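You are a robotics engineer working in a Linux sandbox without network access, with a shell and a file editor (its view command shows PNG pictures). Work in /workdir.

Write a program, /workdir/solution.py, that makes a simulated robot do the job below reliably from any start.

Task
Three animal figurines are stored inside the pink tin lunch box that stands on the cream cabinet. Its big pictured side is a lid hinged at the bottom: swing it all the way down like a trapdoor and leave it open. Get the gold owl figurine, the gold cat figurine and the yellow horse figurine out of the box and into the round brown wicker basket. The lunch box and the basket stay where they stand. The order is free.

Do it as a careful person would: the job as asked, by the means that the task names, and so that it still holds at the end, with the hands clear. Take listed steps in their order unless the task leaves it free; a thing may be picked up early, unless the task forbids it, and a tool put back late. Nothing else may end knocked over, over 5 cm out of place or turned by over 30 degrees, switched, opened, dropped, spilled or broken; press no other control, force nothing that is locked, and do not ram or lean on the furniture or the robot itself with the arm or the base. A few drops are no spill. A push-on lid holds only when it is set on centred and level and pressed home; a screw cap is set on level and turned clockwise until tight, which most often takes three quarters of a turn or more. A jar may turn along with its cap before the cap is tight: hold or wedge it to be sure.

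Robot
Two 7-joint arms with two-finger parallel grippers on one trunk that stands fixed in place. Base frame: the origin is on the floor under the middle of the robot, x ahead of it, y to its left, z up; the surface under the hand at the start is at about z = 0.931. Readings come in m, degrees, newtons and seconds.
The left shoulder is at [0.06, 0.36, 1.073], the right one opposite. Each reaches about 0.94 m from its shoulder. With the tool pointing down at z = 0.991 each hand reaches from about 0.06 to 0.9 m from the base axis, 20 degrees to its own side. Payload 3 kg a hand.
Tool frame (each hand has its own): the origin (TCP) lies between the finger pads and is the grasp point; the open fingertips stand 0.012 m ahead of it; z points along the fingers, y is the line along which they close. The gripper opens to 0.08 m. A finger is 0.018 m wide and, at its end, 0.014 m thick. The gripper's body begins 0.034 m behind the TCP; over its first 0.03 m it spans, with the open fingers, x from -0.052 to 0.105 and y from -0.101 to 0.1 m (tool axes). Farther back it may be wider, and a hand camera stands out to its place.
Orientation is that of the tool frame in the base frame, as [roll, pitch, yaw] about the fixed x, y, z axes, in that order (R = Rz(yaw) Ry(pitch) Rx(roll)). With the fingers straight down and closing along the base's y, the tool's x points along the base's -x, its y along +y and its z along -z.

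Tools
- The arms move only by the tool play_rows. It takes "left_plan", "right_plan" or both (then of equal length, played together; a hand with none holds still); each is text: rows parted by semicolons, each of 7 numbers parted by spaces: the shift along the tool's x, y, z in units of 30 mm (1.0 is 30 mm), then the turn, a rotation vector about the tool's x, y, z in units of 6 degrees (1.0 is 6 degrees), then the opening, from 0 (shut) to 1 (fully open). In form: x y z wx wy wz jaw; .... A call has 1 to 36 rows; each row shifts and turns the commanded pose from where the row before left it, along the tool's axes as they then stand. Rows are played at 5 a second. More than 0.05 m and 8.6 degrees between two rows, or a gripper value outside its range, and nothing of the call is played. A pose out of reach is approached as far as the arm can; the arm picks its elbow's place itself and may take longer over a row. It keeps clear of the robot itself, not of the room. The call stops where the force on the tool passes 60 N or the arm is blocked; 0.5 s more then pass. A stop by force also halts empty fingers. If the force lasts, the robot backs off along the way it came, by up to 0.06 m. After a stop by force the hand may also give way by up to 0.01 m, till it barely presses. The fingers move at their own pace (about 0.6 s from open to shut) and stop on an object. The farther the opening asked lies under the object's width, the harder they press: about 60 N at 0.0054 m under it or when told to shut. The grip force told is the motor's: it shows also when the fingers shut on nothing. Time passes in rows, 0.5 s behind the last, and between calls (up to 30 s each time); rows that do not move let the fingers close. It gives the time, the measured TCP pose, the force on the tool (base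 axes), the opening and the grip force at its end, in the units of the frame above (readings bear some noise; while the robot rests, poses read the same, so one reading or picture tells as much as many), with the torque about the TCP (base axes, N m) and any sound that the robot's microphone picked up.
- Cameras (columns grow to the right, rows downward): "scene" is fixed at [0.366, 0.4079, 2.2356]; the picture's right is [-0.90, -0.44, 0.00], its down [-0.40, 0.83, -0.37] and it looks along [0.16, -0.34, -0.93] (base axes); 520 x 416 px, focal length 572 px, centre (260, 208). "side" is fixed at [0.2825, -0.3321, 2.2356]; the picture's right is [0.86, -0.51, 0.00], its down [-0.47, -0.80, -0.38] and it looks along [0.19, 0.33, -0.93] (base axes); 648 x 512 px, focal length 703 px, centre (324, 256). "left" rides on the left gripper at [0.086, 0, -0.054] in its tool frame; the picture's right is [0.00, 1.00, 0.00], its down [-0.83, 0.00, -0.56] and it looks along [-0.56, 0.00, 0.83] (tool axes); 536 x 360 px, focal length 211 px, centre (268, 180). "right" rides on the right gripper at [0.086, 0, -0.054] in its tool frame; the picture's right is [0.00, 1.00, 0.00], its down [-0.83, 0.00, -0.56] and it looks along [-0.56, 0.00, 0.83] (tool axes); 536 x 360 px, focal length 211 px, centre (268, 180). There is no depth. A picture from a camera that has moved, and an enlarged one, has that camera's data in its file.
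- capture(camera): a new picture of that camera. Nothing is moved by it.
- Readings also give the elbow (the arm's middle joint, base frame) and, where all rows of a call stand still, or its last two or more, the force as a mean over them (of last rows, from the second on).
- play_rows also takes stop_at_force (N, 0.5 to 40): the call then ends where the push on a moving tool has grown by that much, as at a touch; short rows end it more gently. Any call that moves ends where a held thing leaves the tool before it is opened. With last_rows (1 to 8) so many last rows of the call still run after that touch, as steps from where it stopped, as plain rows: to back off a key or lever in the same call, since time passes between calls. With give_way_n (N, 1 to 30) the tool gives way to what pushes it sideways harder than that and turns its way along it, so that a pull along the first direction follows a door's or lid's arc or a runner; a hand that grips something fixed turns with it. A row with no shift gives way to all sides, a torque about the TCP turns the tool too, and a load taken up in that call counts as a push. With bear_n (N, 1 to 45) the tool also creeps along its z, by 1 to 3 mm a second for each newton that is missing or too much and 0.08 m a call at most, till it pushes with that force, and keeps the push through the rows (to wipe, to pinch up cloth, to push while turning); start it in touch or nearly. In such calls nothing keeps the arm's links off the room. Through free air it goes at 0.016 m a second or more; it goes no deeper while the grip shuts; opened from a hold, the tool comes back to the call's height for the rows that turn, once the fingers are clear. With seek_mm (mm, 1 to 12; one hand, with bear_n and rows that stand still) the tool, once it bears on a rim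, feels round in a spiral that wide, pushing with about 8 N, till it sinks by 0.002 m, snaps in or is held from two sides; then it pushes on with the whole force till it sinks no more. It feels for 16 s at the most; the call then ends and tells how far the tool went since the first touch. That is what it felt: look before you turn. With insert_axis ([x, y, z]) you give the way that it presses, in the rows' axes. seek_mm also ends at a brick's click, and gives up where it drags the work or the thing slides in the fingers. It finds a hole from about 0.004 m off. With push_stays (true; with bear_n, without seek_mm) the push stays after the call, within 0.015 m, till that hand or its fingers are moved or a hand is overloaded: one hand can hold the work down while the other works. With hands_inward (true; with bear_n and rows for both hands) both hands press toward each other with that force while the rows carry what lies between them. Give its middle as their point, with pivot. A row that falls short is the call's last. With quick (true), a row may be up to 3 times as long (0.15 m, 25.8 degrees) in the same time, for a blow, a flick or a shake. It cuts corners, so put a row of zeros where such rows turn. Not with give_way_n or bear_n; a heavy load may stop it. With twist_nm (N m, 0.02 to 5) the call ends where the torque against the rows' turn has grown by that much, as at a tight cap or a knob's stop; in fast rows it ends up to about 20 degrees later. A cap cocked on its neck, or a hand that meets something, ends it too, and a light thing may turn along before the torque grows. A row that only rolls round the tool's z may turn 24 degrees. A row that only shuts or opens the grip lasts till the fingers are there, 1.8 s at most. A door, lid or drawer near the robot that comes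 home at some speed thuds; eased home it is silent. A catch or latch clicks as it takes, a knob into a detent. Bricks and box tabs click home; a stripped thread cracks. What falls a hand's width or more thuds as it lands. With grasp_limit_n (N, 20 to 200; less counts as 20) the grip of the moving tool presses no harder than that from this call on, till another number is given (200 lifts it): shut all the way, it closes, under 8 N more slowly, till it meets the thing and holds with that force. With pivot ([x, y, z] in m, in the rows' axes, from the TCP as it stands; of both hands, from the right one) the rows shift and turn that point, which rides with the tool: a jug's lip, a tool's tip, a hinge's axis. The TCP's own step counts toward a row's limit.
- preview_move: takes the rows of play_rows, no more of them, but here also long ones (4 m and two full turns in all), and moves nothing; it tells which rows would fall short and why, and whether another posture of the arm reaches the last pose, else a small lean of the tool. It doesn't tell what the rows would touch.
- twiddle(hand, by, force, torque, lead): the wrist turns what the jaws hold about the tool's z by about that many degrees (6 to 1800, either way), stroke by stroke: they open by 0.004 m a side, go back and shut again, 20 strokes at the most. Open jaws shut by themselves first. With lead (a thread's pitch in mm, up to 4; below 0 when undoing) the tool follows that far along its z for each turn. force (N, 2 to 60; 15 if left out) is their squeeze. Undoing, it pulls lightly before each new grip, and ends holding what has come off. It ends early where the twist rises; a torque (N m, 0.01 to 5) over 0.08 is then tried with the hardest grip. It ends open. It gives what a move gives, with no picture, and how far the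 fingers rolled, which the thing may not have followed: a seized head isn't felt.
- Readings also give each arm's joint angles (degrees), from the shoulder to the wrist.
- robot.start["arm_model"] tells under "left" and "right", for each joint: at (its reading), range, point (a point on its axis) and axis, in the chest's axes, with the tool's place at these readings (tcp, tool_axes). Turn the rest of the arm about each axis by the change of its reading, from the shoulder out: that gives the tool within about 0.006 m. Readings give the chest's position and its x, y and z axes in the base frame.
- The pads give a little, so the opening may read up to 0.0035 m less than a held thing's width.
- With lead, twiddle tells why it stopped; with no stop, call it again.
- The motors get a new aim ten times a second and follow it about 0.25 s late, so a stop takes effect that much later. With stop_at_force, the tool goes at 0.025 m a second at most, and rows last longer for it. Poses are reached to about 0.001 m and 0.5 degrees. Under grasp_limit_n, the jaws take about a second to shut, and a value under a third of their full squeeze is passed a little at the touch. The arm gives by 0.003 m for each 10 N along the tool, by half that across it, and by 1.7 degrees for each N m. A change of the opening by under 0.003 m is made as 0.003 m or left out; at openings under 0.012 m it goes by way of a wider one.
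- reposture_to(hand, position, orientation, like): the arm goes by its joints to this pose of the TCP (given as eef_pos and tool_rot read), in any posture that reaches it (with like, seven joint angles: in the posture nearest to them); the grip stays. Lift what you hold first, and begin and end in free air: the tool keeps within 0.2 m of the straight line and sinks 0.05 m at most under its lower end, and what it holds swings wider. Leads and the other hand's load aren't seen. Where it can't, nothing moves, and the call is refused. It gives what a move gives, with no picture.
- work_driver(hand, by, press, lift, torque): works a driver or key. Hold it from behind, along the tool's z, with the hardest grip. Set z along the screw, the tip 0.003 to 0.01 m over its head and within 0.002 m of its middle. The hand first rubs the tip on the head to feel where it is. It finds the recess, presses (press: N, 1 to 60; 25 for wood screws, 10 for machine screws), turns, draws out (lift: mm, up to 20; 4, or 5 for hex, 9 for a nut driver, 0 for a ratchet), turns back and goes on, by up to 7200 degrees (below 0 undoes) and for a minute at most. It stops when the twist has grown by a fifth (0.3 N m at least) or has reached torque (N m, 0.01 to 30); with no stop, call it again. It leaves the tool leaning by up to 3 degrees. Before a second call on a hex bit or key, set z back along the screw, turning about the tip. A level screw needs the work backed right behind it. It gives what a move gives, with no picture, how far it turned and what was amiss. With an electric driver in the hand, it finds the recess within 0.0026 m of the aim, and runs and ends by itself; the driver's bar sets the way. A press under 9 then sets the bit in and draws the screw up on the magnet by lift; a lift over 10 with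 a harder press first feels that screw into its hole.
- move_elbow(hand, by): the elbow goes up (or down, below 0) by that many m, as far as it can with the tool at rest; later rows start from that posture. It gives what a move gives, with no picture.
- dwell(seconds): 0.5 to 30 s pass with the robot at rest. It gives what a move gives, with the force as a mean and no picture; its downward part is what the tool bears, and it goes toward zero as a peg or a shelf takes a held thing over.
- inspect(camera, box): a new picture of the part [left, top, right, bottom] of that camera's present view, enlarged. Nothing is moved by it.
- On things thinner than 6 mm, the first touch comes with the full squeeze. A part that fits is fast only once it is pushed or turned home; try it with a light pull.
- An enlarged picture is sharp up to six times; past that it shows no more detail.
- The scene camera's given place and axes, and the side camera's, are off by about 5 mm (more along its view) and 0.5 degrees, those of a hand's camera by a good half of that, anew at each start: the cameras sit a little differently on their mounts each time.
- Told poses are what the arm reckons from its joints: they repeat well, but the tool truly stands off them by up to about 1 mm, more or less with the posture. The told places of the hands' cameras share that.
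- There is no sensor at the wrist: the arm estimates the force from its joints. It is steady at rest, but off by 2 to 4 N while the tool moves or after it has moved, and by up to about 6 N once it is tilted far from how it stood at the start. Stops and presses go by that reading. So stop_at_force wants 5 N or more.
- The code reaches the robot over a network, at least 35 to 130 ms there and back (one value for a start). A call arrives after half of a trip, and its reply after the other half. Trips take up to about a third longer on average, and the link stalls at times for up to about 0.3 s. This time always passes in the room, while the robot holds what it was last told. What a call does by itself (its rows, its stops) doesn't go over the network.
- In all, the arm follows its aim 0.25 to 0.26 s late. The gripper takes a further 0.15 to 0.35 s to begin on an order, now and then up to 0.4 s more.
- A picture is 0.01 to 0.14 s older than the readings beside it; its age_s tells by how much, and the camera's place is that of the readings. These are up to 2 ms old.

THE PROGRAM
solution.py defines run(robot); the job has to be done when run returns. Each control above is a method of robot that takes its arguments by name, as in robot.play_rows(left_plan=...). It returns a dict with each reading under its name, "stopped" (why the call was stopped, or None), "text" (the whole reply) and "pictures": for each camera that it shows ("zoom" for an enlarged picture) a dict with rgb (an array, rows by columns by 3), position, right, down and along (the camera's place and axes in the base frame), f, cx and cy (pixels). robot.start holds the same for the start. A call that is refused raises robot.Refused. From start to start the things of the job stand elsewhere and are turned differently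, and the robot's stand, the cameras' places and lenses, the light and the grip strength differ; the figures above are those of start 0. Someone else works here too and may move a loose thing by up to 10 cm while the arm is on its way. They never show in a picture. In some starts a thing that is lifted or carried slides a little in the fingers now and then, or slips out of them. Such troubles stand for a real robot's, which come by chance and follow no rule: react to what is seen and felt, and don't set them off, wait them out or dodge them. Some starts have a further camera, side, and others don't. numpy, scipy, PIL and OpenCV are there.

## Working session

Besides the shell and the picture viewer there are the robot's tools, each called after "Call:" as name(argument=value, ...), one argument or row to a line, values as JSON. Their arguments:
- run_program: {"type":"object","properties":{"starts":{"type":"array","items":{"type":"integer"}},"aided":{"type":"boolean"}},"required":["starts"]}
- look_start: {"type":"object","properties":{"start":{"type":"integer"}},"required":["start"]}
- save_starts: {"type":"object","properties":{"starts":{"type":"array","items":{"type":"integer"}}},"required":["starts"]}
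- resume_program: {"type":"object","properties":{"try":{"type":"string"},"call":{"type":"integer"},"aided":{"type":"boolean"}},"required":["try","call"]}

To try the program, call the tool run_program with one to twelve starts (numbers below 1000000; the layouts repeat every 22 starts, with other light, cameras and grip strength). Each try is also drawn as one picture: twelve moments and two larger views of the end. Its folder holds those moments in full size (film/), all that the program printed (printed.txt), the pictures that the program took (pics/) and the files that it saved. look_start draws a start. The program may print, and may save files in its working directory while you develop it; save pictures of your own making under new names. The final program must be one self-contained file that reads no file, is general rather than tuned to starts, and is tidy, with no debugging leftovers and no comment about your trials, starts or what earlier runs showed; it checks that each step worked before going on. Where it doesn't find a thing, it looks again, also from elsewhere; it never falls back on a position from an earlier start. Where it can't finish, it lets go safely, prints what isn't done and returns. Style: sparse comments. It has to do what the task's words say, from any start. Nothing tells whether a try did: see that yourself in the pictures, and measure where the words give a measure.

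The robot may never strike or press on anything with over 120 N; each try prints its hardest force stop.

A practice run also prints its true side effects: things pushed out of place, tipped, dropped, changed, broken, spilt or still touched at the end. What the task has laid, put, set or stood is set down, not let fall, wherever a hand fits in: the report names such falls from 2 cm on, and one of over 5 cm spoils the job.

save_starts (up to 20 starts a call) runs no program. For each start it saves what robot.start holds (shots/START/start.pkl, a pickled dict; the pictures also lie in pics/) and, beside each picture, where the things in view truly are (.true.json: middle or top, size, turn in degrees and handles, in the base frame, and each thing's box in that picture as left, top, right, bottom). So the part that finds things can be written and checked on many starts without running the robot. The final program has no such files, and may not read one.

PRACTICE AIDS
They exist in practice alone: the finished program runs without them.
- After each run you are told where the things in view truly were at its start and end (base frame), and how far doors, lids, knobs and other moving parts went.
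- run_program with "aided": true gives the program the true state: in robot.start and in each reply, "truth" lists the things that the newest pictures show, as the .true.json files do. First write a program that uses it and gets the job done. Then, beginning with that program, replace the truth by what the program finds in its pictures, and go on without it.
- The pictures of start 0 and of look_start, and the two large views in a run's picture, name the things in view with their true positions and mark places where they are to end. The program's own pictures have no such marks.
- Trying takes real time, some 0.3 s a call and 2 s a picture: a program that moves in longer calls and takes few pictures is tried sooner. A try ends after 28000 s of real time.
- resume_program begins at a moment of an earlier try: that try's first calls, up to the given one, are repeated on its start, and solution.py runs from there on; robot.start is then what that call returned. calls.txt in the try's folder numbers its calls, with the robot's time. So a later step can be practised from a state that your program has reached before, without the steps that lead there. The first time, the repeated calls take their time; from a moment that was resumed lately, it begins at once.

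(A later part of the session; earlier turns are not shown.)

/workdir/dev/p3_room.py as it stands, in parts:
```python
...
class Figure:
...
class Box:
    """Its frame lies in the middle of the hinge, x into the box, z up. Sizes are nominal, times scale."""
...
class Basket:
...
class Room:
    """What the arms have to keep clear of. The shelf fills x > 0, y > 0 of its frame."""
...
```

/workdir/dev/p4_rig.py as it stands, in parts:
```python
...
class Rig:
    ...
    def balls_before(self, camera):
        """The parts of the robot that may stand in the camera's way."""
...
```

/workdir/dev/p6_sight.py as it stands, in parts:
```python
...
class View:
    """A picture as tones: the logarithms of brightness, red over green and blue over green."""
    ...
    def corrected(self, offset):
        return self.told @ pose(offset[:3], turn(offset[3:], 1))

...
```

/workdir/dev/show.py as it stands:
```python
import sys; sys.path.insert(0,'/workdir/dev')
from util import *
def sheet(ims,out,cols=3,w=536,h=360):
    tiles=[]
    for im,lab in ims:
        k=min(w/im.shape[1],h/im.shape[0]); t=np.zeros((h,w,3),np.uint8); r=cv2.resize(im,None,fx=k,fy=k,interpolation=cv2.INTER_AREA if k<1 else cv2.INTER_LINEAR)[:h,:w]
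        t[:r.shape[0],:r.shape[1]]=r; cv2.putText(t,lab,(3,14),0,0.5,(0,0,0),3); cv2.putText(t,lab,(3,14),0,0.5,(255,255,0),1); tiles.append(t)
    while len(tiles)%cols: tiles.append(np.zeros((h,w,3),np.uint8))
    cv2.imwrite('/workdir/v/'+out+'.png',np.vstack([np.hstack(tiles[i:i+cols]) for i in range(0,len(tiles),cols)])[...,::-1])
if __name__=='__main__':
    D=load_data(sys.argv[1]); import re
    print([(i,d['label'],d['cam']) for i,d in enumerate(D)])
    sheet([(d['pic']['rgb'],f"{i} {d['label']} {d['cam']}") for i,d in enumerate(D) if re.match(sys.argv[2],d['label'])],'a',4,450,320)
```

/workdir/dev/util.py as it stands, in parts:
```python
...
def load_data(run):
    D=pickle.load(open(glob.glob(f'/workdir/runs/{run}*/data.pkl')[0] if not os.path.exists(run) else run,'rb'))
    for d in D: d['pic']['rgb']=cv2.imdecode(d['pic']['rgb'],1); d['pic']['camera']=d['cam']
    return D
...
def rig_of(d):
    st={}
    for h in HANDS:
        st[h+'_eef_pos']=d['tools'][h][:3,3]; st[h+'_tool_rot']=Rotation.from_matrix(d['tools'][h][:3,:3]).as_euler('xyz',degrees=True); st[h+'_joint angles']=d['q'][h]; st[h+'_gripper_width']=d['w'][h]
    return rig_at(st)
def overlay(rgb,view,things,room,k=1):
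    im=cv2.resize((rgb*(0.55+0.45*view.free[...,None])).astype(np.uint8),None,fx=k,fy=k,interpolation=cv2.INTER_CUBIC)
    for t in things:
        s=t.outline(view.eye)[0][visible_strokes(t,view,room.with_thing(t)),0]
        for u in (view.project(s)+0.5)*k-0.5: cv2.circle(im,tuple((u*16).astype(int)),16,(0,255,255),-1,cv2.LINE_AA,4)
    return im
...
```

Call:
run_program(
  starts=[51,54,62,63,45,46],
  aided=true,
)

```text
start 51: the program ran to its end; ended at 309 s after 196 calls; force stops 0; side effects: none; picture: runs/010_start51/film.png
truly, at the start (base frame, m): lunch box lid middle [0.835, 0.092, 1.012], turned to 7.0 degrees (shut 0.0, open 90.0); owl figurine middle [0.874, 0.154, 0.965], turned -94.0 degrees; wicker basket middle [0.81, -0.243, 0.97], turned 4.0 degrees; horse figurine middle [0.877, 0.089, 0.962], turned -94.0 degrees; cat figurine middle [0.864, 0.025, 0.968], turned -94.0 degrees; paperback book middle [0.621, 0.461, 1.052], turned -4.0 degrees; paperback book middle [0.627, 0.484, 1.052], turned -4.0 degrees; paperback book middle [0.627, 0.507, 1.052], turned -4.0 degrees; paperback book middle [0.623, 0.531, 1.052], turned -4.0 degrees; paperback book middle [0.628, 0.556, 1.052], turned -4.0 degrees
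truly, at the end (base frame, m): lunch box lid middle [0.774, 0.097, 0.929], turned to 88.2 degrees (shut 0.0, open 90.0); owl figurine middle [0.792, -0.215, 0.967], turned -173.0 degrees; wicker basket middle [0.811, -0.246, 0.97], turned 5.0 degrees; horse figurine middle [0.835, -0.245, 0.963], turned -95.0 degrees; cat figurine middle [0.799, -0.28, 0.97], turned -95.0 degrees; paperback book middle [0.621, 0.461, 1.052], turned -4.0 degrees; paperback book middle [0.627, 0.484, 1.052], turned -4.0 degrees; paperback book middle [0.627, 0.507, 1.052], turned -4.0 degrees; paperback book middle [0.623, 0.531, 1.052], turned -4.0 degrees; paperback book middle [0.628, 0.556, 1.052], turned -4.0 degrees; paperback book middle [0.628, 0.579, 1.052], turned -4.0 degrees
truly, parts that move: lunch box lid turns from 0 (shut) to 90 (open) degrees: 7 at the start, 7 to 88.2 on the way, 88.2 at the end
The lid is open and the three figurines are in the basket.
events: [] cpu 35

start 54: the program ran to its end; ended at 290 s after 188 calls; force stops 0; side effects: none; picture: runs/010_start54/film.png
truly, at the start (base frame, m): lunch box lid middle [0.575, 0.214, 1.02], turned to 7.0 degrees (shut 0.0, open 90.0); owl figurine middle [0.605, 0.28, 0.977], turned -88.0 degrees; wicker basket middle [0.846, -0.091, 0.983], turned -147.0 degrees; horse figurine middle [0.615, 0.216, 0.974], turned -88.0 degrees; cat figurine middle [0.612, 0.151, 0.981], turned -88.0 degrees; paperback book middle [0.522, 0.565, 1.064], turned 2.0 degrees; lunch box middle [0.628, 0.216, 1.032], turned -88.0 degrees; paperback book middle [0.526, 0.589, 1.064], turned 2.0 degrees; paperback book middle [0.524, 0.612, 1.064], turned 2.0 degrees; paperback book middle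 [0.517, 0.635, 1.064], turned 2.0 degrees
truly, at the end (base frame, m): lunch box lid middle [0.507, 0.209, 0.94], turned to 88.2 degrees (shut 0.0, open 90.0); owl figurine middle [0.847, -0.059, 0.98], turned -69.0 degrees; wicker basket middle [0.844, -0.088, 0.983], turned -148.0 degrees; horse figurine middle [0.805, -0.089, 0.976], turned -85.0 degrees; cat figurine middle [0.846, -0.118, 0.983], turned -149.0 degrees; paperback book middle [0.522, 0.565, 1.064], turned 2.0 degrees; paperback book middle [0.526, 0.589, 1.064], turned 2.0 degrees; paperback book middle [0.524, 0.612, 1.064], turned 2.0 degrees; paperback book middle [0.517, 0.635, 1.064], turned 2.0 degrees; paperback book middle [0.519, 0.66, 1.064], turned 2.0 degrees; paperback book middle [0.516, 0.683, 1.064], turned 2.0 degrees; paperback book middle [0.518, 0.708, 1.064], turned 2.0 degrees; paperback book middle [0.519, 0.731, 1.064], turned 2.0 degrees
truly, parts that move: lunch box lid turns from 0 (shut) to 90 (open) degrees: 7 at the start, 7 to 88.2 on the way, 88.2 at the end
The lid is open and the three figurines are in the basket.
events: [] cpu 30

start 62: the program ran to its end; ended at 278 s after 174 calls; force stops 0; side effects: none; picture: runs/010_start62/film.png
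truly, at the start (base frame, m): lunch box lid middle [0.688, 0.279, 1.009], turned to 7.0 degrees (shut 0.0, open 90.0); owl figurine middle [0.719, 0.345, 0.967], turned -88.0 degrees; wicker basket middle [0.625, -0.097, 0.971], turned 177.0 degrees; horse figurine middle [0.729, 0.28, 0.963], turned -88.0 degrees; cat figurine middle [0.726, 0.215, 0.97], turned -88.0 degrees; paperback book middle [0.483, 0.552, 1.053], turned 2.0 degrees; paperback book middle [0.487, 0.575, 1.053], turned 2.0 degrees; paperback book middle [0.484, 0.598, 1.053], turned 2.0 degrees; paperback book middle [0.478, 0.621, 1.053], turned 2.0 degrees; paperback book middle [0.48, 0.647, 1.053], turned 2.0 degrees; paperback book middle [0.477, 0.67, 1.053], turned 2.0 degrees; paperback book middle [0.478, 0.695, 1.053], turned 2.0 degrees; lunch box middle [0.742, 0.281, 1.022], turned -88.0 degrees
truly, at the end (base frame, m): lunch box lid middle [0.615, 0.275, 0.928], turned to 88.2 degrees (shut 0.0, open 90.0); owl figurine middle [0.649, -0.12, 0.969], turned -67.0 degrees; wicker basket middle [0.625, -0.098, 0.971], turned 178.0 degrees; horse figurine middle [0.633, -0.07, 0.965], turned -84.0 degrees; cat figurine middle [0.592, -0.105, 0.972], turned -125.0 degrees; paperback book middle [0.483, 0.552, 1.053], turned 2.0 degrees; paperback book middle [0.487, 0.575, 1.053], turned 2.0 degrees; paperback book middle [0.484, 0.598, 1.053], turned 2.0 degrees; paperback book middle [0.478, 0.621, 1.053], turned 2.0 degrees; paperback book middle [0.48, 0.647, 1.053], turned 2.0 degrees; paperback book middle [0.477, 0.67, 1.053], turned 2.0 degrees; paperback book middle [0.478, 0.695, 1.053], turned 2.0 degrees; paperback book middle [0.479, 0.718, 1.053], turned 2.0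 degrees
truly, parts that move: lunch box lid turns from 0 (shut) to 90 (open) degrees: 7 at the start, 7 to 88.9 on the way, 88.2 at the end
The lid is open and the three figurines are in the basket.
events: [] cpu 31

start 63: the program ran to its end; ended at 475 s after 339 calls; force stops 0; side effects: lunch box was pushed out of place; picture: runs/010_start63/film.png
truly, at the start (base frame, m): lunch box lid middle [0.758, -0.327, 1.021], turned to 7.0 degrees (shut 0.0, open 90.0); owl figurine middle [0.824, -0.297, 0.977], turned -128.0 degrees; wicker basket middle [0.461, -0.486, 0.982], turned -142.0 degrees; horse figurine middle [0.79, -0.353, 0.973], turned -128.0 degrees; cat figurine middle [0.745, -0.4, 0.98], turned -128.0 degrees
truly, at the end (base frame, m): lunch box lid middle [0.642, -0.203, 0.939], turned to 88.2 degrees (shut 0.0, open 90.0); owl figurine middle [0.433, -0.464, 0.979], turned -139.0 degrees; wicker basket middle [0.459, -0.486, 0.982], turned -141.0 degrees; horse figurine middle [0.484, -0.48, 0.975], turned -125.0 degrees; cat figurine middle [0.443, -0.512, 0.983], turned -133.0 degrees
truly, parts that move: lunch box lid turns from 0 (shut) to 90 (open) degrees: 7 at the start, 7 to 90 on the way, 88.2 at the end
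The lid is open and the three figurines are in the basket.
events: ["#130 check : the lunch box isn't as expected", "#328 advance owl: the owl wasn't found"] cpu 92

start 45: the program ran to its end; ended at 462 s after 388 calls; force stops 0; side effects: lunch box tipped; lunch box was pushed out of place; picture: runs/010_start45/film.png
truly, at the start (base frame, m): lunch box lid middle [0.695, 0.133, 1.018], turned to 7.0 degrees (shut 0.0, open 90.0); owl figurine middle [0.737, 0.194, 0.971], turned -96.0 degrees; wicker basket middle [0.615, -0.194, 0.975], turned 30.0 degrees; horse figurine middle [0.738, 0.128, 0.968], turned -96.0 degrees; cat figurine middle [0.723, 0.064, 0.974], turned -96.0 degrees; paperback book middle [0.602, 0.498, 1.06], turned -6.0 degrees; paperback book middle [0.609, 0.521, 1.06], turned -6.0 degrees; paperback book middle [0.61, 0.544, 1.06], turned -6.0 degrees; lunch box middle [0.75, 0.127, 1.031], turned -96.0 degrees; paperback book middle [0.607, 0.567, 1.06], turned -6.0 degrees; paperback book middle [0.613, 0.592, 1.06], turned -6.0 degrees
truly, at the end (base frame, m): lunch box lid middle [0.775, 0.194, 0.933], turned to 2.5 degrees (shut 0.0, open 90.0); owl figurine middle [0.824, 0.271, 0.951], turned -125.0 degrees; wicker basket middle [0.615, -0.192, 0.975], turned 31.0 degrees; horse figurine middle [0.575, -0.19, 0.969], turned -99.0 degrees; cat figurine middle [0.619, -0.162, 0.976], turned -115.0 degrees; paperback book middle [0.602, 0.498, 1.06], turned -6.0 degrees; paperback book middle [0.609, 0.521, 1.06], turned -6.0 degrees; paperback book middle [0.61, 0.544, 1.06], turned -6.0 degrees; paperback book middle [0.607, 0.567, 1.06], turned -6.0 degrees; paperback book middle [0.613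, 0.592, 1.06], turned -6.0 degrees; paperback book middle [0.614, 0.615, 1.06], turned -6.0 degrees
truly, parts that move: lunch box lid turns from 0 (shut) to 90 (open) degrees: 7 at the start, 2.5 to 88.4 on the way, 2.5 at the end
Not done: the horse isn't in the basket (the lunch box wasn't found); the cat isn't in the basket (the lunch box wasn't found); the owl isn't in the basket (the lunch box wasn't found)
events: ["#21 survey : the arm didn't take up its posture", "#152 line_up owl: the owl isn't where it was", "#162 check : the lunch box isn't as expected", "#172 take_box : the lunch box wasn't found", "#190 take_box : the lunch box wasn't found", "#199 take_box : the lunch box wasn't found", "#206 take_box : the lunch box wasn't found", "#213 take_box : the lunch box wasn't found", "#220 take_box : the lunch box wasn't found", "#227 take_box : the lunch box wasn't found", "#233 take_box : the lunch box wasn't found", "#240 take_box : the lunch box wasn't found", "#245 take_box : the lunch box wasn't found", "#252 take_box : the lunch box wasn't found", "#257 take_box : the lunch box wasn't found", "#263 take_box : the lunch box wasn't found", "#270 take_box : the lunch box wasn't found", "#277 take_box : the lunch box wasn't found", "#284 take_box : the lunch box wasn't found", "#291 take_box : the lunch box wasn't found", "#298 take_box : the lunch box wasn't found", "#305 take_box : the lunch box wasn't found", "#312 take_box : the lunch box wasn't found", "#319 take_box : the lunch box wasn't found", "#326 take_box : the lunch box wasn't found", "#333 take_box : the lunch box wasn't found", "#350 take_box : the lunch box wasn't found", "#358 take_box : the lunch box wasn't found", "#364 take_box : the lunch box wasn't found", "#370 take_box : the lunch box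 wasn't found", "#376 take_box : the lunch box wasn't found", "#382 take_box : the lunch box wasn't found", "#388 take_box : the lunch box wasn't found"] cpu 139

start 46: the program ran to its end; ended at 308 s after 189 calls; force stops 0; side effects: none; picture: runs/010_start46/film.png
truly, at the start (base frame, m): lunch box lid middle [0.581, 0.17, 1.016], turned to 7.0 degrees (shut 0.0, open 90.0); owl figurine middle [0.612, 0.237, 0.97], turned -86.0 degrees; wicker basket middle [0.551, -0.086, 0.975], turned -165.0 degrees; horse figurine middle [0.625, 0.173, 0.966], turned -86.0 degrees; cat figurine middle [0.622, 0.107, 0.973], turned -86.0 degrees; paperback book middle [0.527, 0.52, 1.058], turned 4.0 degrees; paperback book middle [0.53, 0.543, 1.058], turned 4.0 degrees; compact disc case middle [0.543, 0.598, 1.275], turned -87.0 degrees; compact disc case middle [0.543, 0.598, 1.286], turned -83.0 degrees; compact disc case middle [0.543, 0.598, 1.298], turned -88.0 degrees; compact disc case middle [0.543, 0.598, 1.309], turned -89.0 degrees; paperback book middle [0.527, 0.566, 1.058], turned 4.0 degrees; paperback book middle [0.52, 0.589, 1.058], turned 4.0 degrees; paperback book middle [0.521, 0.614, 1.058], turned 4.0 degrees; lunch box middle [0.638, 0.174, 1.029], turned -86.0 degrees; paperback book middle [0.518, 0.637, 1.058], turned 4.0 degrees
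truly, at the end (base frame, m): lunch box lid middle [0.506, 0.164, 0.932], turned to 88.2 degrees (shut 0.0, open 90.0); owl figurine middle [0.523, -0.111, 0.972], turned -84.0 degrees; wicker basket middle [0.551, -0.085, 0.975], turned -165.0 degrees; horse figurine middle [0.577, -0.086, 0.968], turned -84.0 degrees; cat figurine middle [0.543, -0.058, 0.975], turned -100.0 degrees; paperback book middle [0.527, 0.52, 1.058], turned 4.0 degrees; compact disc case middle [0.543, 0.598, 1.275], turned -87.0 degrees; compact disc case middle [0.543, 0.598, 1.286], turned -83.0 degrees; compact disc case middle [0.543, 0.598, 1.298], turned -88.0 degrees; compact disc case middle [0.543, 0.598, 1.309], turned -89.0 degrees; paperback book middle [0.53, 0.543, 1.058], turned 4.0 degrees; paperback book middle [0.527, 0.566, 1.058], turned 4.0 degrees; paperback book middle [0.52, 0.589, 1.058], turned 4.0 degrees; paperback book middle [0.521, 0.614, 1.058], turned 4.0 degrees; paperback book middle [0.518, 0.637, 1.058], turned 4.0 degrees; paperback book middle [0.518, 0.662, 1.058], turned 4.0 degrees
truly, parts that move: lunch box lid turns from 0 (shut) to 90 (open) degrees: 7 at the start, 7 to 88.2 on the way, 88.2 at the end
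The lid is open and the three figurines are in the basket.
events: [] cpu 51
```

```bash
cd /workdir && grep -h LIDSTEP runs/010*/log.txt; sed -n '/#112 /,/#131 /p' runs/010_start63/log.txt | cut -c1-190; echo; sed -n '/#133 /,/#153 /p' runs/010_start45/log.txt | cut -c1-190; sed -n '1,/#22 /p' runs/010_start45/log.txt | cut -c1-190
```

```text
LIDSTEP [0.706, 0.132, 0.932] 82.9 0.08
LIDSTEP [0.706, 0.132, 0.932] 88.2 0.08
LIDSTEP [0.593, 0.171, 0.93] 83.2 0.0799
LIDSTEP [0.593, 0.171, 0.93] 88.2 0.0799
LIDSTEP [0.853, 0.09, 0.927] 88.2 0.0798
LIDSTEP [0.853, 0.09, 0.927] 88.2 0.0798
LIDSTEP [0.586, 0.215, 0.938] 84.2 0.0798
LIDSTEP [0.586, 0.215, 0.938] 88.2 0.0796
LIDSTEP [0.699, 0.279, 0.926] 83.5 0.0799
LIDSTEP [0.699, 0.279, 0.926] 88.2 0.0799
LIDSTEP [0.766, -0.334, 0.937] 83.8 0.0801
LIDSTEP [0.766, -0.334, 0.937] 88.2 0.0801
     #112 play r 161.9 [0.7412, -0.3968, 1.0021] F [-1.4, 0.3, 0.0] w 0.0354 q [-115  -47  110  116   -3   18   68]  gap 0.064 
     #113 play r 163.7 [0.7417, -0.3964, 1.0024] F [-2.2, -0.3, 0.6] w 0.0295 q [-115  -47  110  116   -3   18   68]  gap 0.064 
grip cat 0.0s 
     #114 play r 164.7 [0.7411, -0.3963, 1.0159] F [-0.9, 0.2, -0.2] w 0.0262 q [-114  -46  108  116   -3   19   67]  gap 0.067 
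     #115 play r 166.4 [0.689, -0.3554, 1.0161] F [0.5, 0.5, -0.7] w 0.0257 q [-99 -45 100 126  -3  20  70]  gap 0.071 
     #116 play r 168.4 [0.639, -0.289, 1.0217] F [-0.4, 0.5, -3.0] w 0.0257 q [-83 -46  94 132  -3  25  76]  gap 0.071 
     #117 play r 169.7 [0.6402, -0.2894, 1.0203] F [-1.1, 0.8, -3.6] w 0.0257 q [-83 -46  94 132  -3  25  75]  gap 0.071 stopped in row 4 (right hand): the force on the tool changed by as mu
carry cat 0.0s 
     #118 play r 171.2 [0.6397, -0.2887, 1.02] F [-1.0, 0.3, -1.0] w 0.0376 q [-83 -46  94 132  -3  25  76]  gap 0.071 
     #119 play r 173.2 [0.6392, -0.2888, 1.1131] F [-1.5, 1.3, -7.1] w 0.0376 q [-75 -42  82 127  -5  35  69]  gap 0.071 
     #120 play r 175.2 [0.6395, -0.2885, 1.1127] F [-0.5, 0.8, -0.6] w 0.0796 q [-76 -42  82 127  -4  35  69]  gap 0.071 
let_go cat 0.0s 
     pic 32 right zoom
compare  0.1s -0.09 cat err [-10.   33.8  17.7] 3deg | prior cat err [-9.4 34.2 17.7] 3deg
confirm cat 0.1s 
advance cat 1.9s 
plan_views  0.2s right
     #122 repo r 177.3 [0.5645, -0.2153, 1.2092] F [-1.3, 0.9, -0.4] w 0.0796 q [-56 -28  62 111  16  75  46] dq 0 gap 0.071 
     pic 33 right 
     pic 34 right zoom
     #126 repo r 180.1 [0.5316, -0.3247, 1.1382] F [0.9, 1.9, 0.6] w 0.0796 q [-62 -30  48 129  50  79  56] dq 3 gap 0.071 
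     #127 repo r 181.7 [0.5068, -0.4357, 1.1426] F [0.0, 1.2, -2.2] w 0.0796 q [-71 -33  36 147  86  83  64] dq 4 gap 0.071 
     pic 35 right 
     pic 36 right zoom
best_fit  1.3s Box share 0.36 n 178
check  TROUBLE the lunch box isn't as expected
examine (array([ 0.645, -0.294,  0.989]), 0.19) TROUBLE the lunch box isn't as expected
advance cat TROUBLE the lunch box isn't as expected
     #131 repo l 187.8 [0.3982, 0.2715, 1.3111] F [-0.7, -0.6, -1.6] w 0.0801 q [ 10 -34   4 115   0  99  14] dq 0 gap 0.071 

     #133 play l 204.0 [0.5721, 0.1008, 1.1156] F [0.1, 0.0, -2.8] w 0.0304 q [ 127   22 -108  123   39   51  -45]  gap 0.075 
     #134 play l 205.8 [0.5944, -0.0278, 1.1157] F [-0.8, 0.6, -4.0] w 0.0304 q [ 99  23 -72 105  38  53 -43]  gap 0.075 
     #135 play l 207.5 [0.6146, -0.1574, 1.1154] F [0.7, 0.7, -2.4] w 0.0304 q [ 80  39 -55  77  46  65 -44]  gap 0.075 
     pic 33 left 
best_fit  0.1s Basket share 0.98 n 64
check  0.1s box err [50.3 18.9  1.2 12.2 -0.3  0.2] true [0.656 0.129] basket err [-0.3  1.4  1.3 -1.   0.4] true [0.612, -0.196]
     #138 play l 209.8 [0.6126, -0.1583, 1.1154] F [0.2, 0.2, -2.5] w 0.0304 q [ 81  40 -57  77  47  66 -45]  gap 0.075 
     #139 play l 214.6 [0.6128, -0.1594, 1.0153] F [-0.2, 0.0, -1.8] w 0.0304 q [ 81  44 -52  85  53  55 -50]  gap 0.018 
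     #140 play l 216.9 [0.6124, -0.1585, 1.0025] F [0.0, 0.9, -1.6] w 0.0304 q [ 80  44 -51  86  53  53 -51]  gap 0.012 stopped in row 7 (left hand): the force on the tool changed by as much
carry cat 0.2s 
     #141 play l 218.5 [0.6125, -0.1585, 1.0026] F [-0.2, 1.5, 0.8] w 0.0422 q [ 80  44 -51  86  53  54 -51]  gap 0.075 
     #142 play l 220.4 [0.612, -0.1583, 1.0972] F [0.2, 0.6, -0.3] w 0.0422 q [ 81  40 -55  80  47  63 -46]  gap 0.075 
     #143 play l 222.0 [0.6119, -0.1583, 1.0971] F [0.4, 0.6, -0.1] w 0.08 q [ 81  40 -55  80  47  63 -46]  gap 0.075 
let_go cat 0.0s 
     pic 34 left zoom
compare  0.1s 0.58 cat err [-0.4  0.4  1.5] 1deg | prior cat err [-1.5 -0.5  1.7] 3deg
confirm cat 0.1s 
advance cat 5.2s 
plan_transfer  1.4s hand left lean 50 w 0.0333 open 0.0413 fall 0.000 cost 2.4 LID goal [0.574 0.099 1.005]
     #145 repo l 225.7 [0.6778, -0.0812, 1.3532] F [-1.0, 1.3, -0.4] w 0.08 q [ 92  31 -76  82  66  40 -36] dq 3 gap 0.075 
     #146 repo l 227.2 [0.6723, 0.0263, 1.164] F [-0.9, -1.1, 0.8] w 0.08 q [103  39 -86 109  71  34 -28] dq 2 gap 0.075 
     #147 repo l 228.7 [0.606, 0.1947, 1.0861] F [-0.5, -1.2, -0.2] w 0.08 q [ 115   52 -100  135   80   32  -19] dq 1 gap 0.075 
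     #148 repo l 230.3 [0.6857, 0.186, 1.0343] F [-2.3, 0.3, -1.3] w 0.08 q [ 91  42 -70 122  75   5 -25] dq 3 gap 0.075 
     #149 play l 231.9 [0.6874, 0.1882, 1.0363] F [-1.3, -1.5, -1.0] w 0.0799 q [ 90  42 -71 122  75   5 -25]  gap 0.075 
     pic 35 left 
check  0.1s box err [-142.1  -75.8    4.2    1.6   25.9   70.7] true [0.861 0.186] basket err [-3.3 -2.6  1.3 -1.   0.4] true [0.615, -0.192]
     pic 36 left zoom
compare  0.1s -0.07 owl lying? est [0.737 0.194 0.966] up 1.00 true [0.826, 0.273, 0.951] tilt 92 | prior owl lying? est [0.737 0.193 0.966] up 1.00 true [0.826, 0.273, 0.951] tilt 92
line_up owl TROUBLE the owl isn't where it was
advance owl TROUBLE the owl isn't where it was
plan_views  0.1s left
     #153 repo l 235.2 [0.6187, 0.101, 1.0905] F [-0.3, -0.8, 1.0] w 0.08 q [115  47 -91 128  47  20  16] dq 1 gap 0.075 
     pic 0 left 
best_fit  0.0s Fingers share 0.97 n 60
     pic 1 right 
best_fit  0.0s Fingers share 0.98 n 60
     pic 2 scene 
     pic 3 right 
     pic 4 left 
     pic 5 side 
best_fit  1.5s Box share 0.55 n 291
take_box  0.0s 0.90 box err [-1.9 -0.9  1.8  0.3 -0.4 -0.4] true [0.706 0.132]
find_furniture  0.0s (array([-0.237,  0.244,  0.   ]), array([-0.27 ,  0.265, -0.41 ]))
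best_fit  0.1s Basket share 0.85 n 247
find_basket  0.1s box err [-1.9 -0.9  1.8  0.3 -0.4 -0.4] true [0.706 0.132] basket err [ 0.1 -0.6  1.8 -1.   0.4] true [0.615, -0.194]
plan_views  0.2s left
     #8 repo r 7.6 [0.4248, -0.3529, 1.2859] F [0.0, 0.0, 0.8] w 0.08 q [ -2 -33   2 119   0  94   1] dq 0 gap 0.074 
     #9 repo r 9.2 [0.2555, -0.4306, 1.2312] F [0.6, -0.8, 1.5] w 0.08 q [-19 -63   0 143   0 100 -19] dq 1 gap 0.074 
     #10 repo l 11.3 [0.4999, 0.1747, 1.2794] F [0.4, 0.6, 0.9] w 0.08 q [  5 -16  18 105  -4  88  37] dq 0 gap 0.074 
     #11 repo l 12.6 [0.5733, 0.0814, 1.2663] F [-0.1, -0.2, 0.3] w 0.08 q [  7   1  25  90 -11  83  61] dq 3 gap 0.074 
     pic 6 left 
     pic 7 left zoom
     #15 repo l 16.4 [0.5934, 0.131, 1.263] F [-0.1, 0.6, 0.7] w 0.08 q [ 4  0 21 91 -4 82 23] dq 7 gap 0.074 
     #16 repo l 18.1 [0.6093, 0.1816, 1.2637] F [-0.7, 0.0, 0.2] w 0.08 q [  0  -1  17  92   3  81 -16] dq 14 gap 0.074 
     #17 repo l 19.7 [0.6215, 0.2341, 1.2667] F [-0.3, -0.3, -0.5] w 0.08 q [ -3  -1  13  94  10  81 -54] dq 20 gap 0.058 
     #18 repo l 21.1 [0.6218, 0.2345, 1.2663] F [-0.5, -0.4, -0.7] w 0.08 q [ -3  -1  13  94  10  81 -54] dq 20 gap 0.058 
     #19 repo l 22.4 [0.6218, 0.2345, 1.2662] F [-0.4, -0.2, -0.7] w 0.08 q [ -3  -1  13  94  10  81 -54] dq 20 gap 0.058 
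     #20 repo l 23.8 [0.6218, 0.2345, 1.2662] F [-0.6, -0.3, -0.7] w 0.08 q [ -3  -1  13  94  10  81 -54] dq 20 gap 0.058 
     #21 repo l 25.2 [0.6218, 0.2345, 1.2662] F [-0.4, -0.2, -0.6] w 0.08 q [ -3  -1  13  94  10  81 -54] dq 20 gap 0.058 
survey  TROUBLE the arm didn't take up its posture
     #22 repo l 26.6 [0.4467, 0.2109, 1.2631] F [1.3, 1.2, 0.1] w 0.08 q [ -7 -20  16 109  19 101 -27] dq 0 gap 0.074 
```

View /workdir/runs/010_start45/film.png

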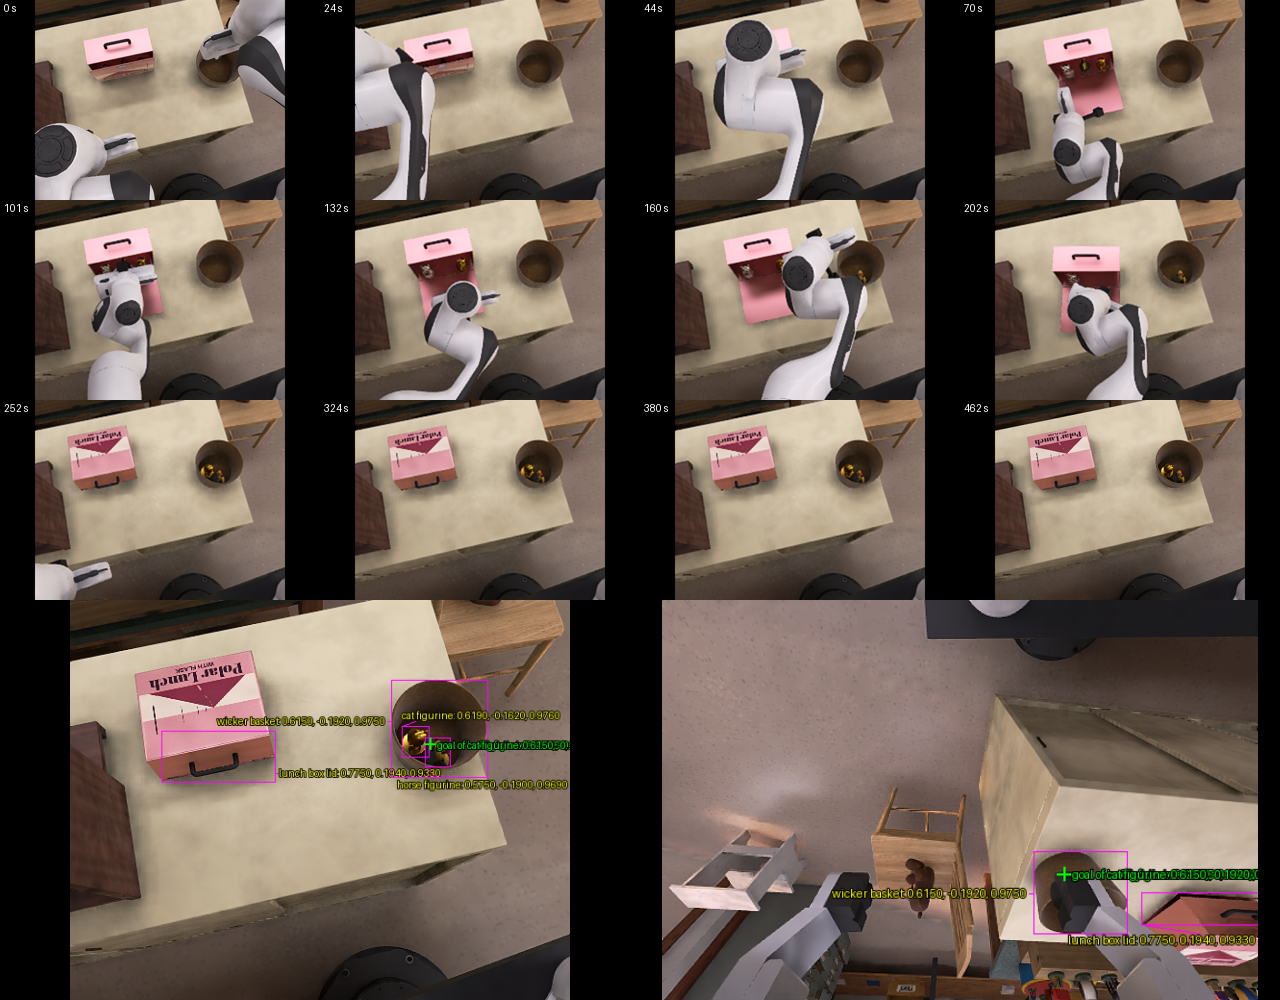

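```bash
cd /workdir && export OMP_NUM_THREADS=1; sed -n '/#103 /,/#133 /p' runs/010_start45/log.txt | cut -c1-190; grep find_figure runs/010_start45/log.txt | head -3;  sed -n '/#100 /,/#112 /p' runs/010_start63/log.txt | cut -c1-190; grep 'find_figure\|plan_transfer' runs/010_start63/log.txt | head -6
cat > dev/pics.py <<'E'
import sys; sys.path.insert(0,'/workdir/dev')
from show import *
def room_of(d):
    r=d['room']; return Room(r['table'],r['box'] and Box(*r['box']),r['basket'] and Basket(*r['basket']),r['shelf'],{n:Figure(n,*f) for n,f in r['figures'].items()},r['top'],r['edges'])
def view_of(d):
    v=View(d['cam'],d['pic'],rig_of(d).balls_before(d['cam'])); v.frame=v.corrected(d['offset'])
    if d['white'] is not None: v.tones-=d['white']
    return v
if __name__=='__main__':
    L=[]
    for a in sys.argv[1:]:
        run,idx=a.split(':'); D=load_data(run)
        for i in map(int,idx.split(',')):
            d=D[i]; r=room_of(d); L.append((overlay(d['pic']['rgb'],view_of(d),[t for t in (r.box,r.basket,*r.figures.values()) if t],r),f"{run[-3:]} {i} {d['label'][:24]}"))
    sheet(L,'a',3 if len(L)!=4 else 2)
E
python dev/pics.py 010_start45:28,29,30 010_start63:30,31,32
```

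```text
     #103 play l 156.8 [0.5602, -0.1929, 1.0959] F [-0.9, 0.2, 0.0] w 0.0799 q [ 82  42 -50  70  26  73  29]  gap 0.075 
let_go horse 0.0s 
     pic 27 left zoom
compare  0.1s 0.39 horse err [-2.9  0.9  3.3] 1deg | prior horse err [ 0.2 -0.5  3.6] 2deg
confirm horse 0.1s 
advance horse 3.7s 
plan_transfer  1.5s hand left lean 45 w 0.0287 open 0.0367 fall 0.000 cost 1.9 LID goal [0.573 0.101 1.005]
     #105 repo l 160.4 [0.6529, -0.062, 1.183] F [0.3, 0.4, -0.3] w 0.0799 q [ 65  13 -32 102  28  27  19] dq 0 gap 0.075 
     #106 repo l 162.0 [0.5795, -0.0588, 1.0733] F [-0.5, -0.4, 0.5] w 0.0799 q [ 50  10  -6 126  30  -6 -18] dq 1 gap 0.075 
     #107 repo l 163.0 [0.6783, 0.0809, 1.0393] F [-2.2, -0.7, 1.7] w 0.0799 q [ 42  15 -14 124  26  -3 -20] dq 5 gap 0.075 
     #108 play l 163.8 [0.6779, 0.0808, 1.0391] F [-2.2, -0.6, 1.3] w 0.0799 q [ 42  15 -14 124  26  -3 -20]  gap 0.075 
     pic 28 left 
check  0.1s box err [ 3.8 -0.7  1.2 -0.1 -0.3  0.2] true [0.706 0.132] basket err [ 2.4  1.4  1.3 -1.   0.5] true [0.612, -0.196]
     pic 29 left zoom
compare  0.1s 0.74 cat err [ 1.7 -0.1  0.8] 5deg | prior cat err [ 0.2 -0.3  1. ] 2deg
line_up cat 0.2s 
     #112 play l 167.7 [0.6778, 0.0806, 1.0395] F [-1.7, -0.2, 1.3] w 0.0382 q [ 44  15 -16 124  25  -3 -19]  gap 0.075 
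     #113 play l 168.7 [0.6913, 0.0765, 1.0255] F [-0.9, -0.6, 0.5] w 0.0382 q [ 38  18 -10 121  27  -4 -21]  gap 0.075 
     #114 play l 171.0 [0.7174, 0.0649, 0.9971] F [-1.0, -0.4, 0.8] w 0.0382 q [ 33  25  -5 115  28  -6 -22]  gap 0.056 
     #115 play l 173.1 [0.7176, 0.0653, 0.9972] F [-0.6, -0.1, 0.3] w 0.0283 q [ 34  25  -6 115  28  -6 -21]  gap 0.056 
grip cat 0.0s 
     #116 play l 174.1 [0.7172, 0.065, 1.0076] F [-0.4, -0.6, -5.5] w 0.0283 q [ 37  24  -9 114  32  -3 -25]  gap 0.057 
     #117 play l 175.9 [0.6515, 0.0728, 1.0136] F [1.8, -0.7, -2.8] w 0.0283 q [ 44  15 -12 128  32  -8 -23]  gap 0.075 
     #118 play l 177.8 [0.5728, 0.0999, 1.0164] F [0.2, -0.8, -1.7] w 0.0283 q [ 50   4 -16 143  36 -14 -26]  gap 0.075 
     #119 play l 179.8 [0.5731, 0.1014, 1.003] F [0.3, -1.7, 2.8] w 0.0283 q [ 43   5 -10 145  24 -16 -16]  gap 0.075 
carry cat 0.0s 
     #120 play l 182.2 [0.5731, 0.1015, 1.0029] F [-0.2, -0.7, 1.0] w 0.0403 q [ 43   5 -10 145  24 -16 -16]  gap 0.075 
     #121 play l 184.7 [0.5731, 0.1018, 1.097] F [-1.0, -1.1, -0.5] w 0.0403 q [ 136   23 -105  136   68   12  -46]  gap 0.075 
     #122 play l 186.3 [0.5729, 0.1016, 1.0971] F [-1.1, -1.3, -0.4] w 0.08 q [ 136   23 -105  136   68   12  -46]  gap 0.075 
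let_go cat 0.0s 
     pic 30 left zoom
compare  0.1s 0.75 cat err [-0.3 -0.   1.6] 1deg | prior cat err [-0.   1.5  1.8] 2deg
confirm cat 0.1s 
advance cat 2.0s 
plan_transfer  4.0s hand left lean 20 w 0.0287 open 0.0487 fall 0.000 cost 0.8 BASKET goal [ 0.615 -0.158  1.003]
     #124 repo l 192.0 [0.5582, 0.1168, 1.0624] F [0.0, 0.6, 0.6] w 0.08 q [ 128   22 -106  130   43   44  -50] dq 1 gap 0.075 
     #125 play l 192.8 [0.5577, 0.1159, 1.0621] F [0.0, 1.4, 0.4] w 0.08 q [ 128   22 -106  131   43   44  -49]  gap 0.075 
     pic 31 left 
best_fit  0.7s Box share 0.44 n 39
check  0.7s box err [50.3 18.9  1.2 12.2 -0.3  0.2] true [0.656 0.129] basket err [ 2.4  1.4  1.3 -1.   0.5] true [0.612, -0.196]
     pic 32 left zoom
compare  0.1s 0.69 cat err [ 0.4 -0.2  1.8] 1deg | prior cat err [-0.   1.5  1.8] 2deg
line_up cat 0.9s 
     #129 play l 197.1 [0.5577, 0.1159, 1.0623] F [-0.2, 1.8, 0.6] w 0.049 q [ 128   22 -106  131   43   44  -49]  gap 0.075 
     #130 play l 198.1 [0.5625, 0.1113, 1.044] F [-0.6, -0.1, 0.8] w 0.049 q [ 123   20 -100  131   42   40  -49]  gap 0.075 
     #131 play l 200.4 [0.5723, 0.1021, 1.0056] F [-0.1, 1.2, 0.1] w 0.049 q [108  18 -82 130  43  35 -50]  gap 0.075 
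     #132 play l 202.4 [0.5722, 0.102, 1.0056] F [-0.2, 0.8, 0.0] w 0.0304 q [108  18 -82 130  43  35 -50]  gap 0.075 
grip cat 0.0s 
     #133 play l 204.0 [0.5721, 0.1008, 1.1156] F [0.1, 0.0, -2.8] w 0.0304 q [ 127   22 -108  123   39   51  -45]  gap 0.075 
find_figure  2.2s 0.71 cat err [ 0.2 -0.3  1. ] 2deg
find_figure  2.8s 0.64 horse err [-0.8 -0.2  1.1] 1deg
find_figure  2.7s 0.61 owl err [ 0.2 -0.7  1.3] 1deg
     #100 play r 145.1 [0.4737, -0.475, 1.0065] F [-0.4, -0.2, 0.3] w 0.0224 q [-54 -20  38 146  16  51   4]  gap 0.071 
     #101 play r 147.1 [0.4731, -0.475, 1.1012] F [-0.3, -0.2, 0.7] w 0.0224 q [-52 -27  33 137  16  66   3]  gap 0.071 
     #102 play r 148.9 [0.473, -0.475, 1.101] F [-0.1, -0.1, 0.8] w 0.0796 q [-52 -27  33 137  16  66   3]  gap 0.071 
let_go horse 0.0s 
     pic 29 right zoom
compare  0.1s 0.76 horse err [ 0.3 -0.6  1.4] 1deg | prior horse err [-0.4 -0.8  1.7] 2deg
confirm horse 0.1s 
advance horse 3.0s 
plan_transfer  1.5s hand right lean 50 w 0.0292 open 0.0352 fall 0.000 cost 2.2 LID goal [ 0.64  -0.289  1.011]
     #104 repo r 152.3 [0.6068, -0.3566, 1.1315] F [0.2, 0.1, 0.0] w 0.0796 q [-69 -30  69 127  -3  46  41] dq 0 gap 0.071 
     #105 repo r 154.0 [0.7139, -0.3598, 1.0411] F [-1.4, 1.0, -0.6] w 0.0796 q [-103  -43  102  120   -4   23   69] dq 2 gap 0.071 
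     #106 play r 154.8 [0.7135, -0.3598, 1.0411] F [-1.0, 0.9, -1.4] w 0.0796 q [-103  -44  101  121   -4   22   69]  gap 0.071 
     pic 30 right 
check  0.1s box err [ 3.7  1.4 -0.1  0.1  0.4 -0.2] true [ 0.766 -0.334] basket err [-0.1  0.1 -0.1 -0.8  2.5] true [0.461, -0.486]
     pic 31 right zoom
compare  0.1s 0.78 cat err [ 1.7 -1.1  0.8] 2deg | prior cat err [ 1.4 -0.5 -0.2] 0deg
line_up cat 0.2s 
     #110 play r 158.8 [0.7131, -0.36, 1.0408] F [-0.3, 0.9, -0.9] w 0.0354 q [-103  -44  101  121   -4   22   69]  gap 0.071 
     #111 play r 159.8 [0.7225, -0.3723, 1.0278] F [-1.1, 1.0, -0.5] w 0.0354 q [-107  -44  104  120   -4   21   69]  gap 0.071 
     #112 play r 161.9 [0.7412, -0.3968, 1.0021] F [-1.4, 0.3, 0.0] w 0.0354 q [-115  -47  110  116   -3   18   68]  gap 0.064 
find_figure  2.3s 0.79 cat err [ 1.5 -0.7  0.3] 0deg
find_figure  2.9s 0.68 horse err [-0.   0.2  0.1] 0deg
find_figure  2.9s 0.65 owl err [1.3 0.8 0.5] 0deg
plan_transfer  0.5s hand right lean 75 w 0.0111 open 0.0311 fall 0.000 cost 1.6 LID goal [ 0.624 -0.278  1.008]
find_figure  3.3s 0.68 horse err [-1.6  1.9  2. ] 1deg
find_figure  3.4s 0.61 horse err [-0.6 -0.1  2. ] 3deg
```

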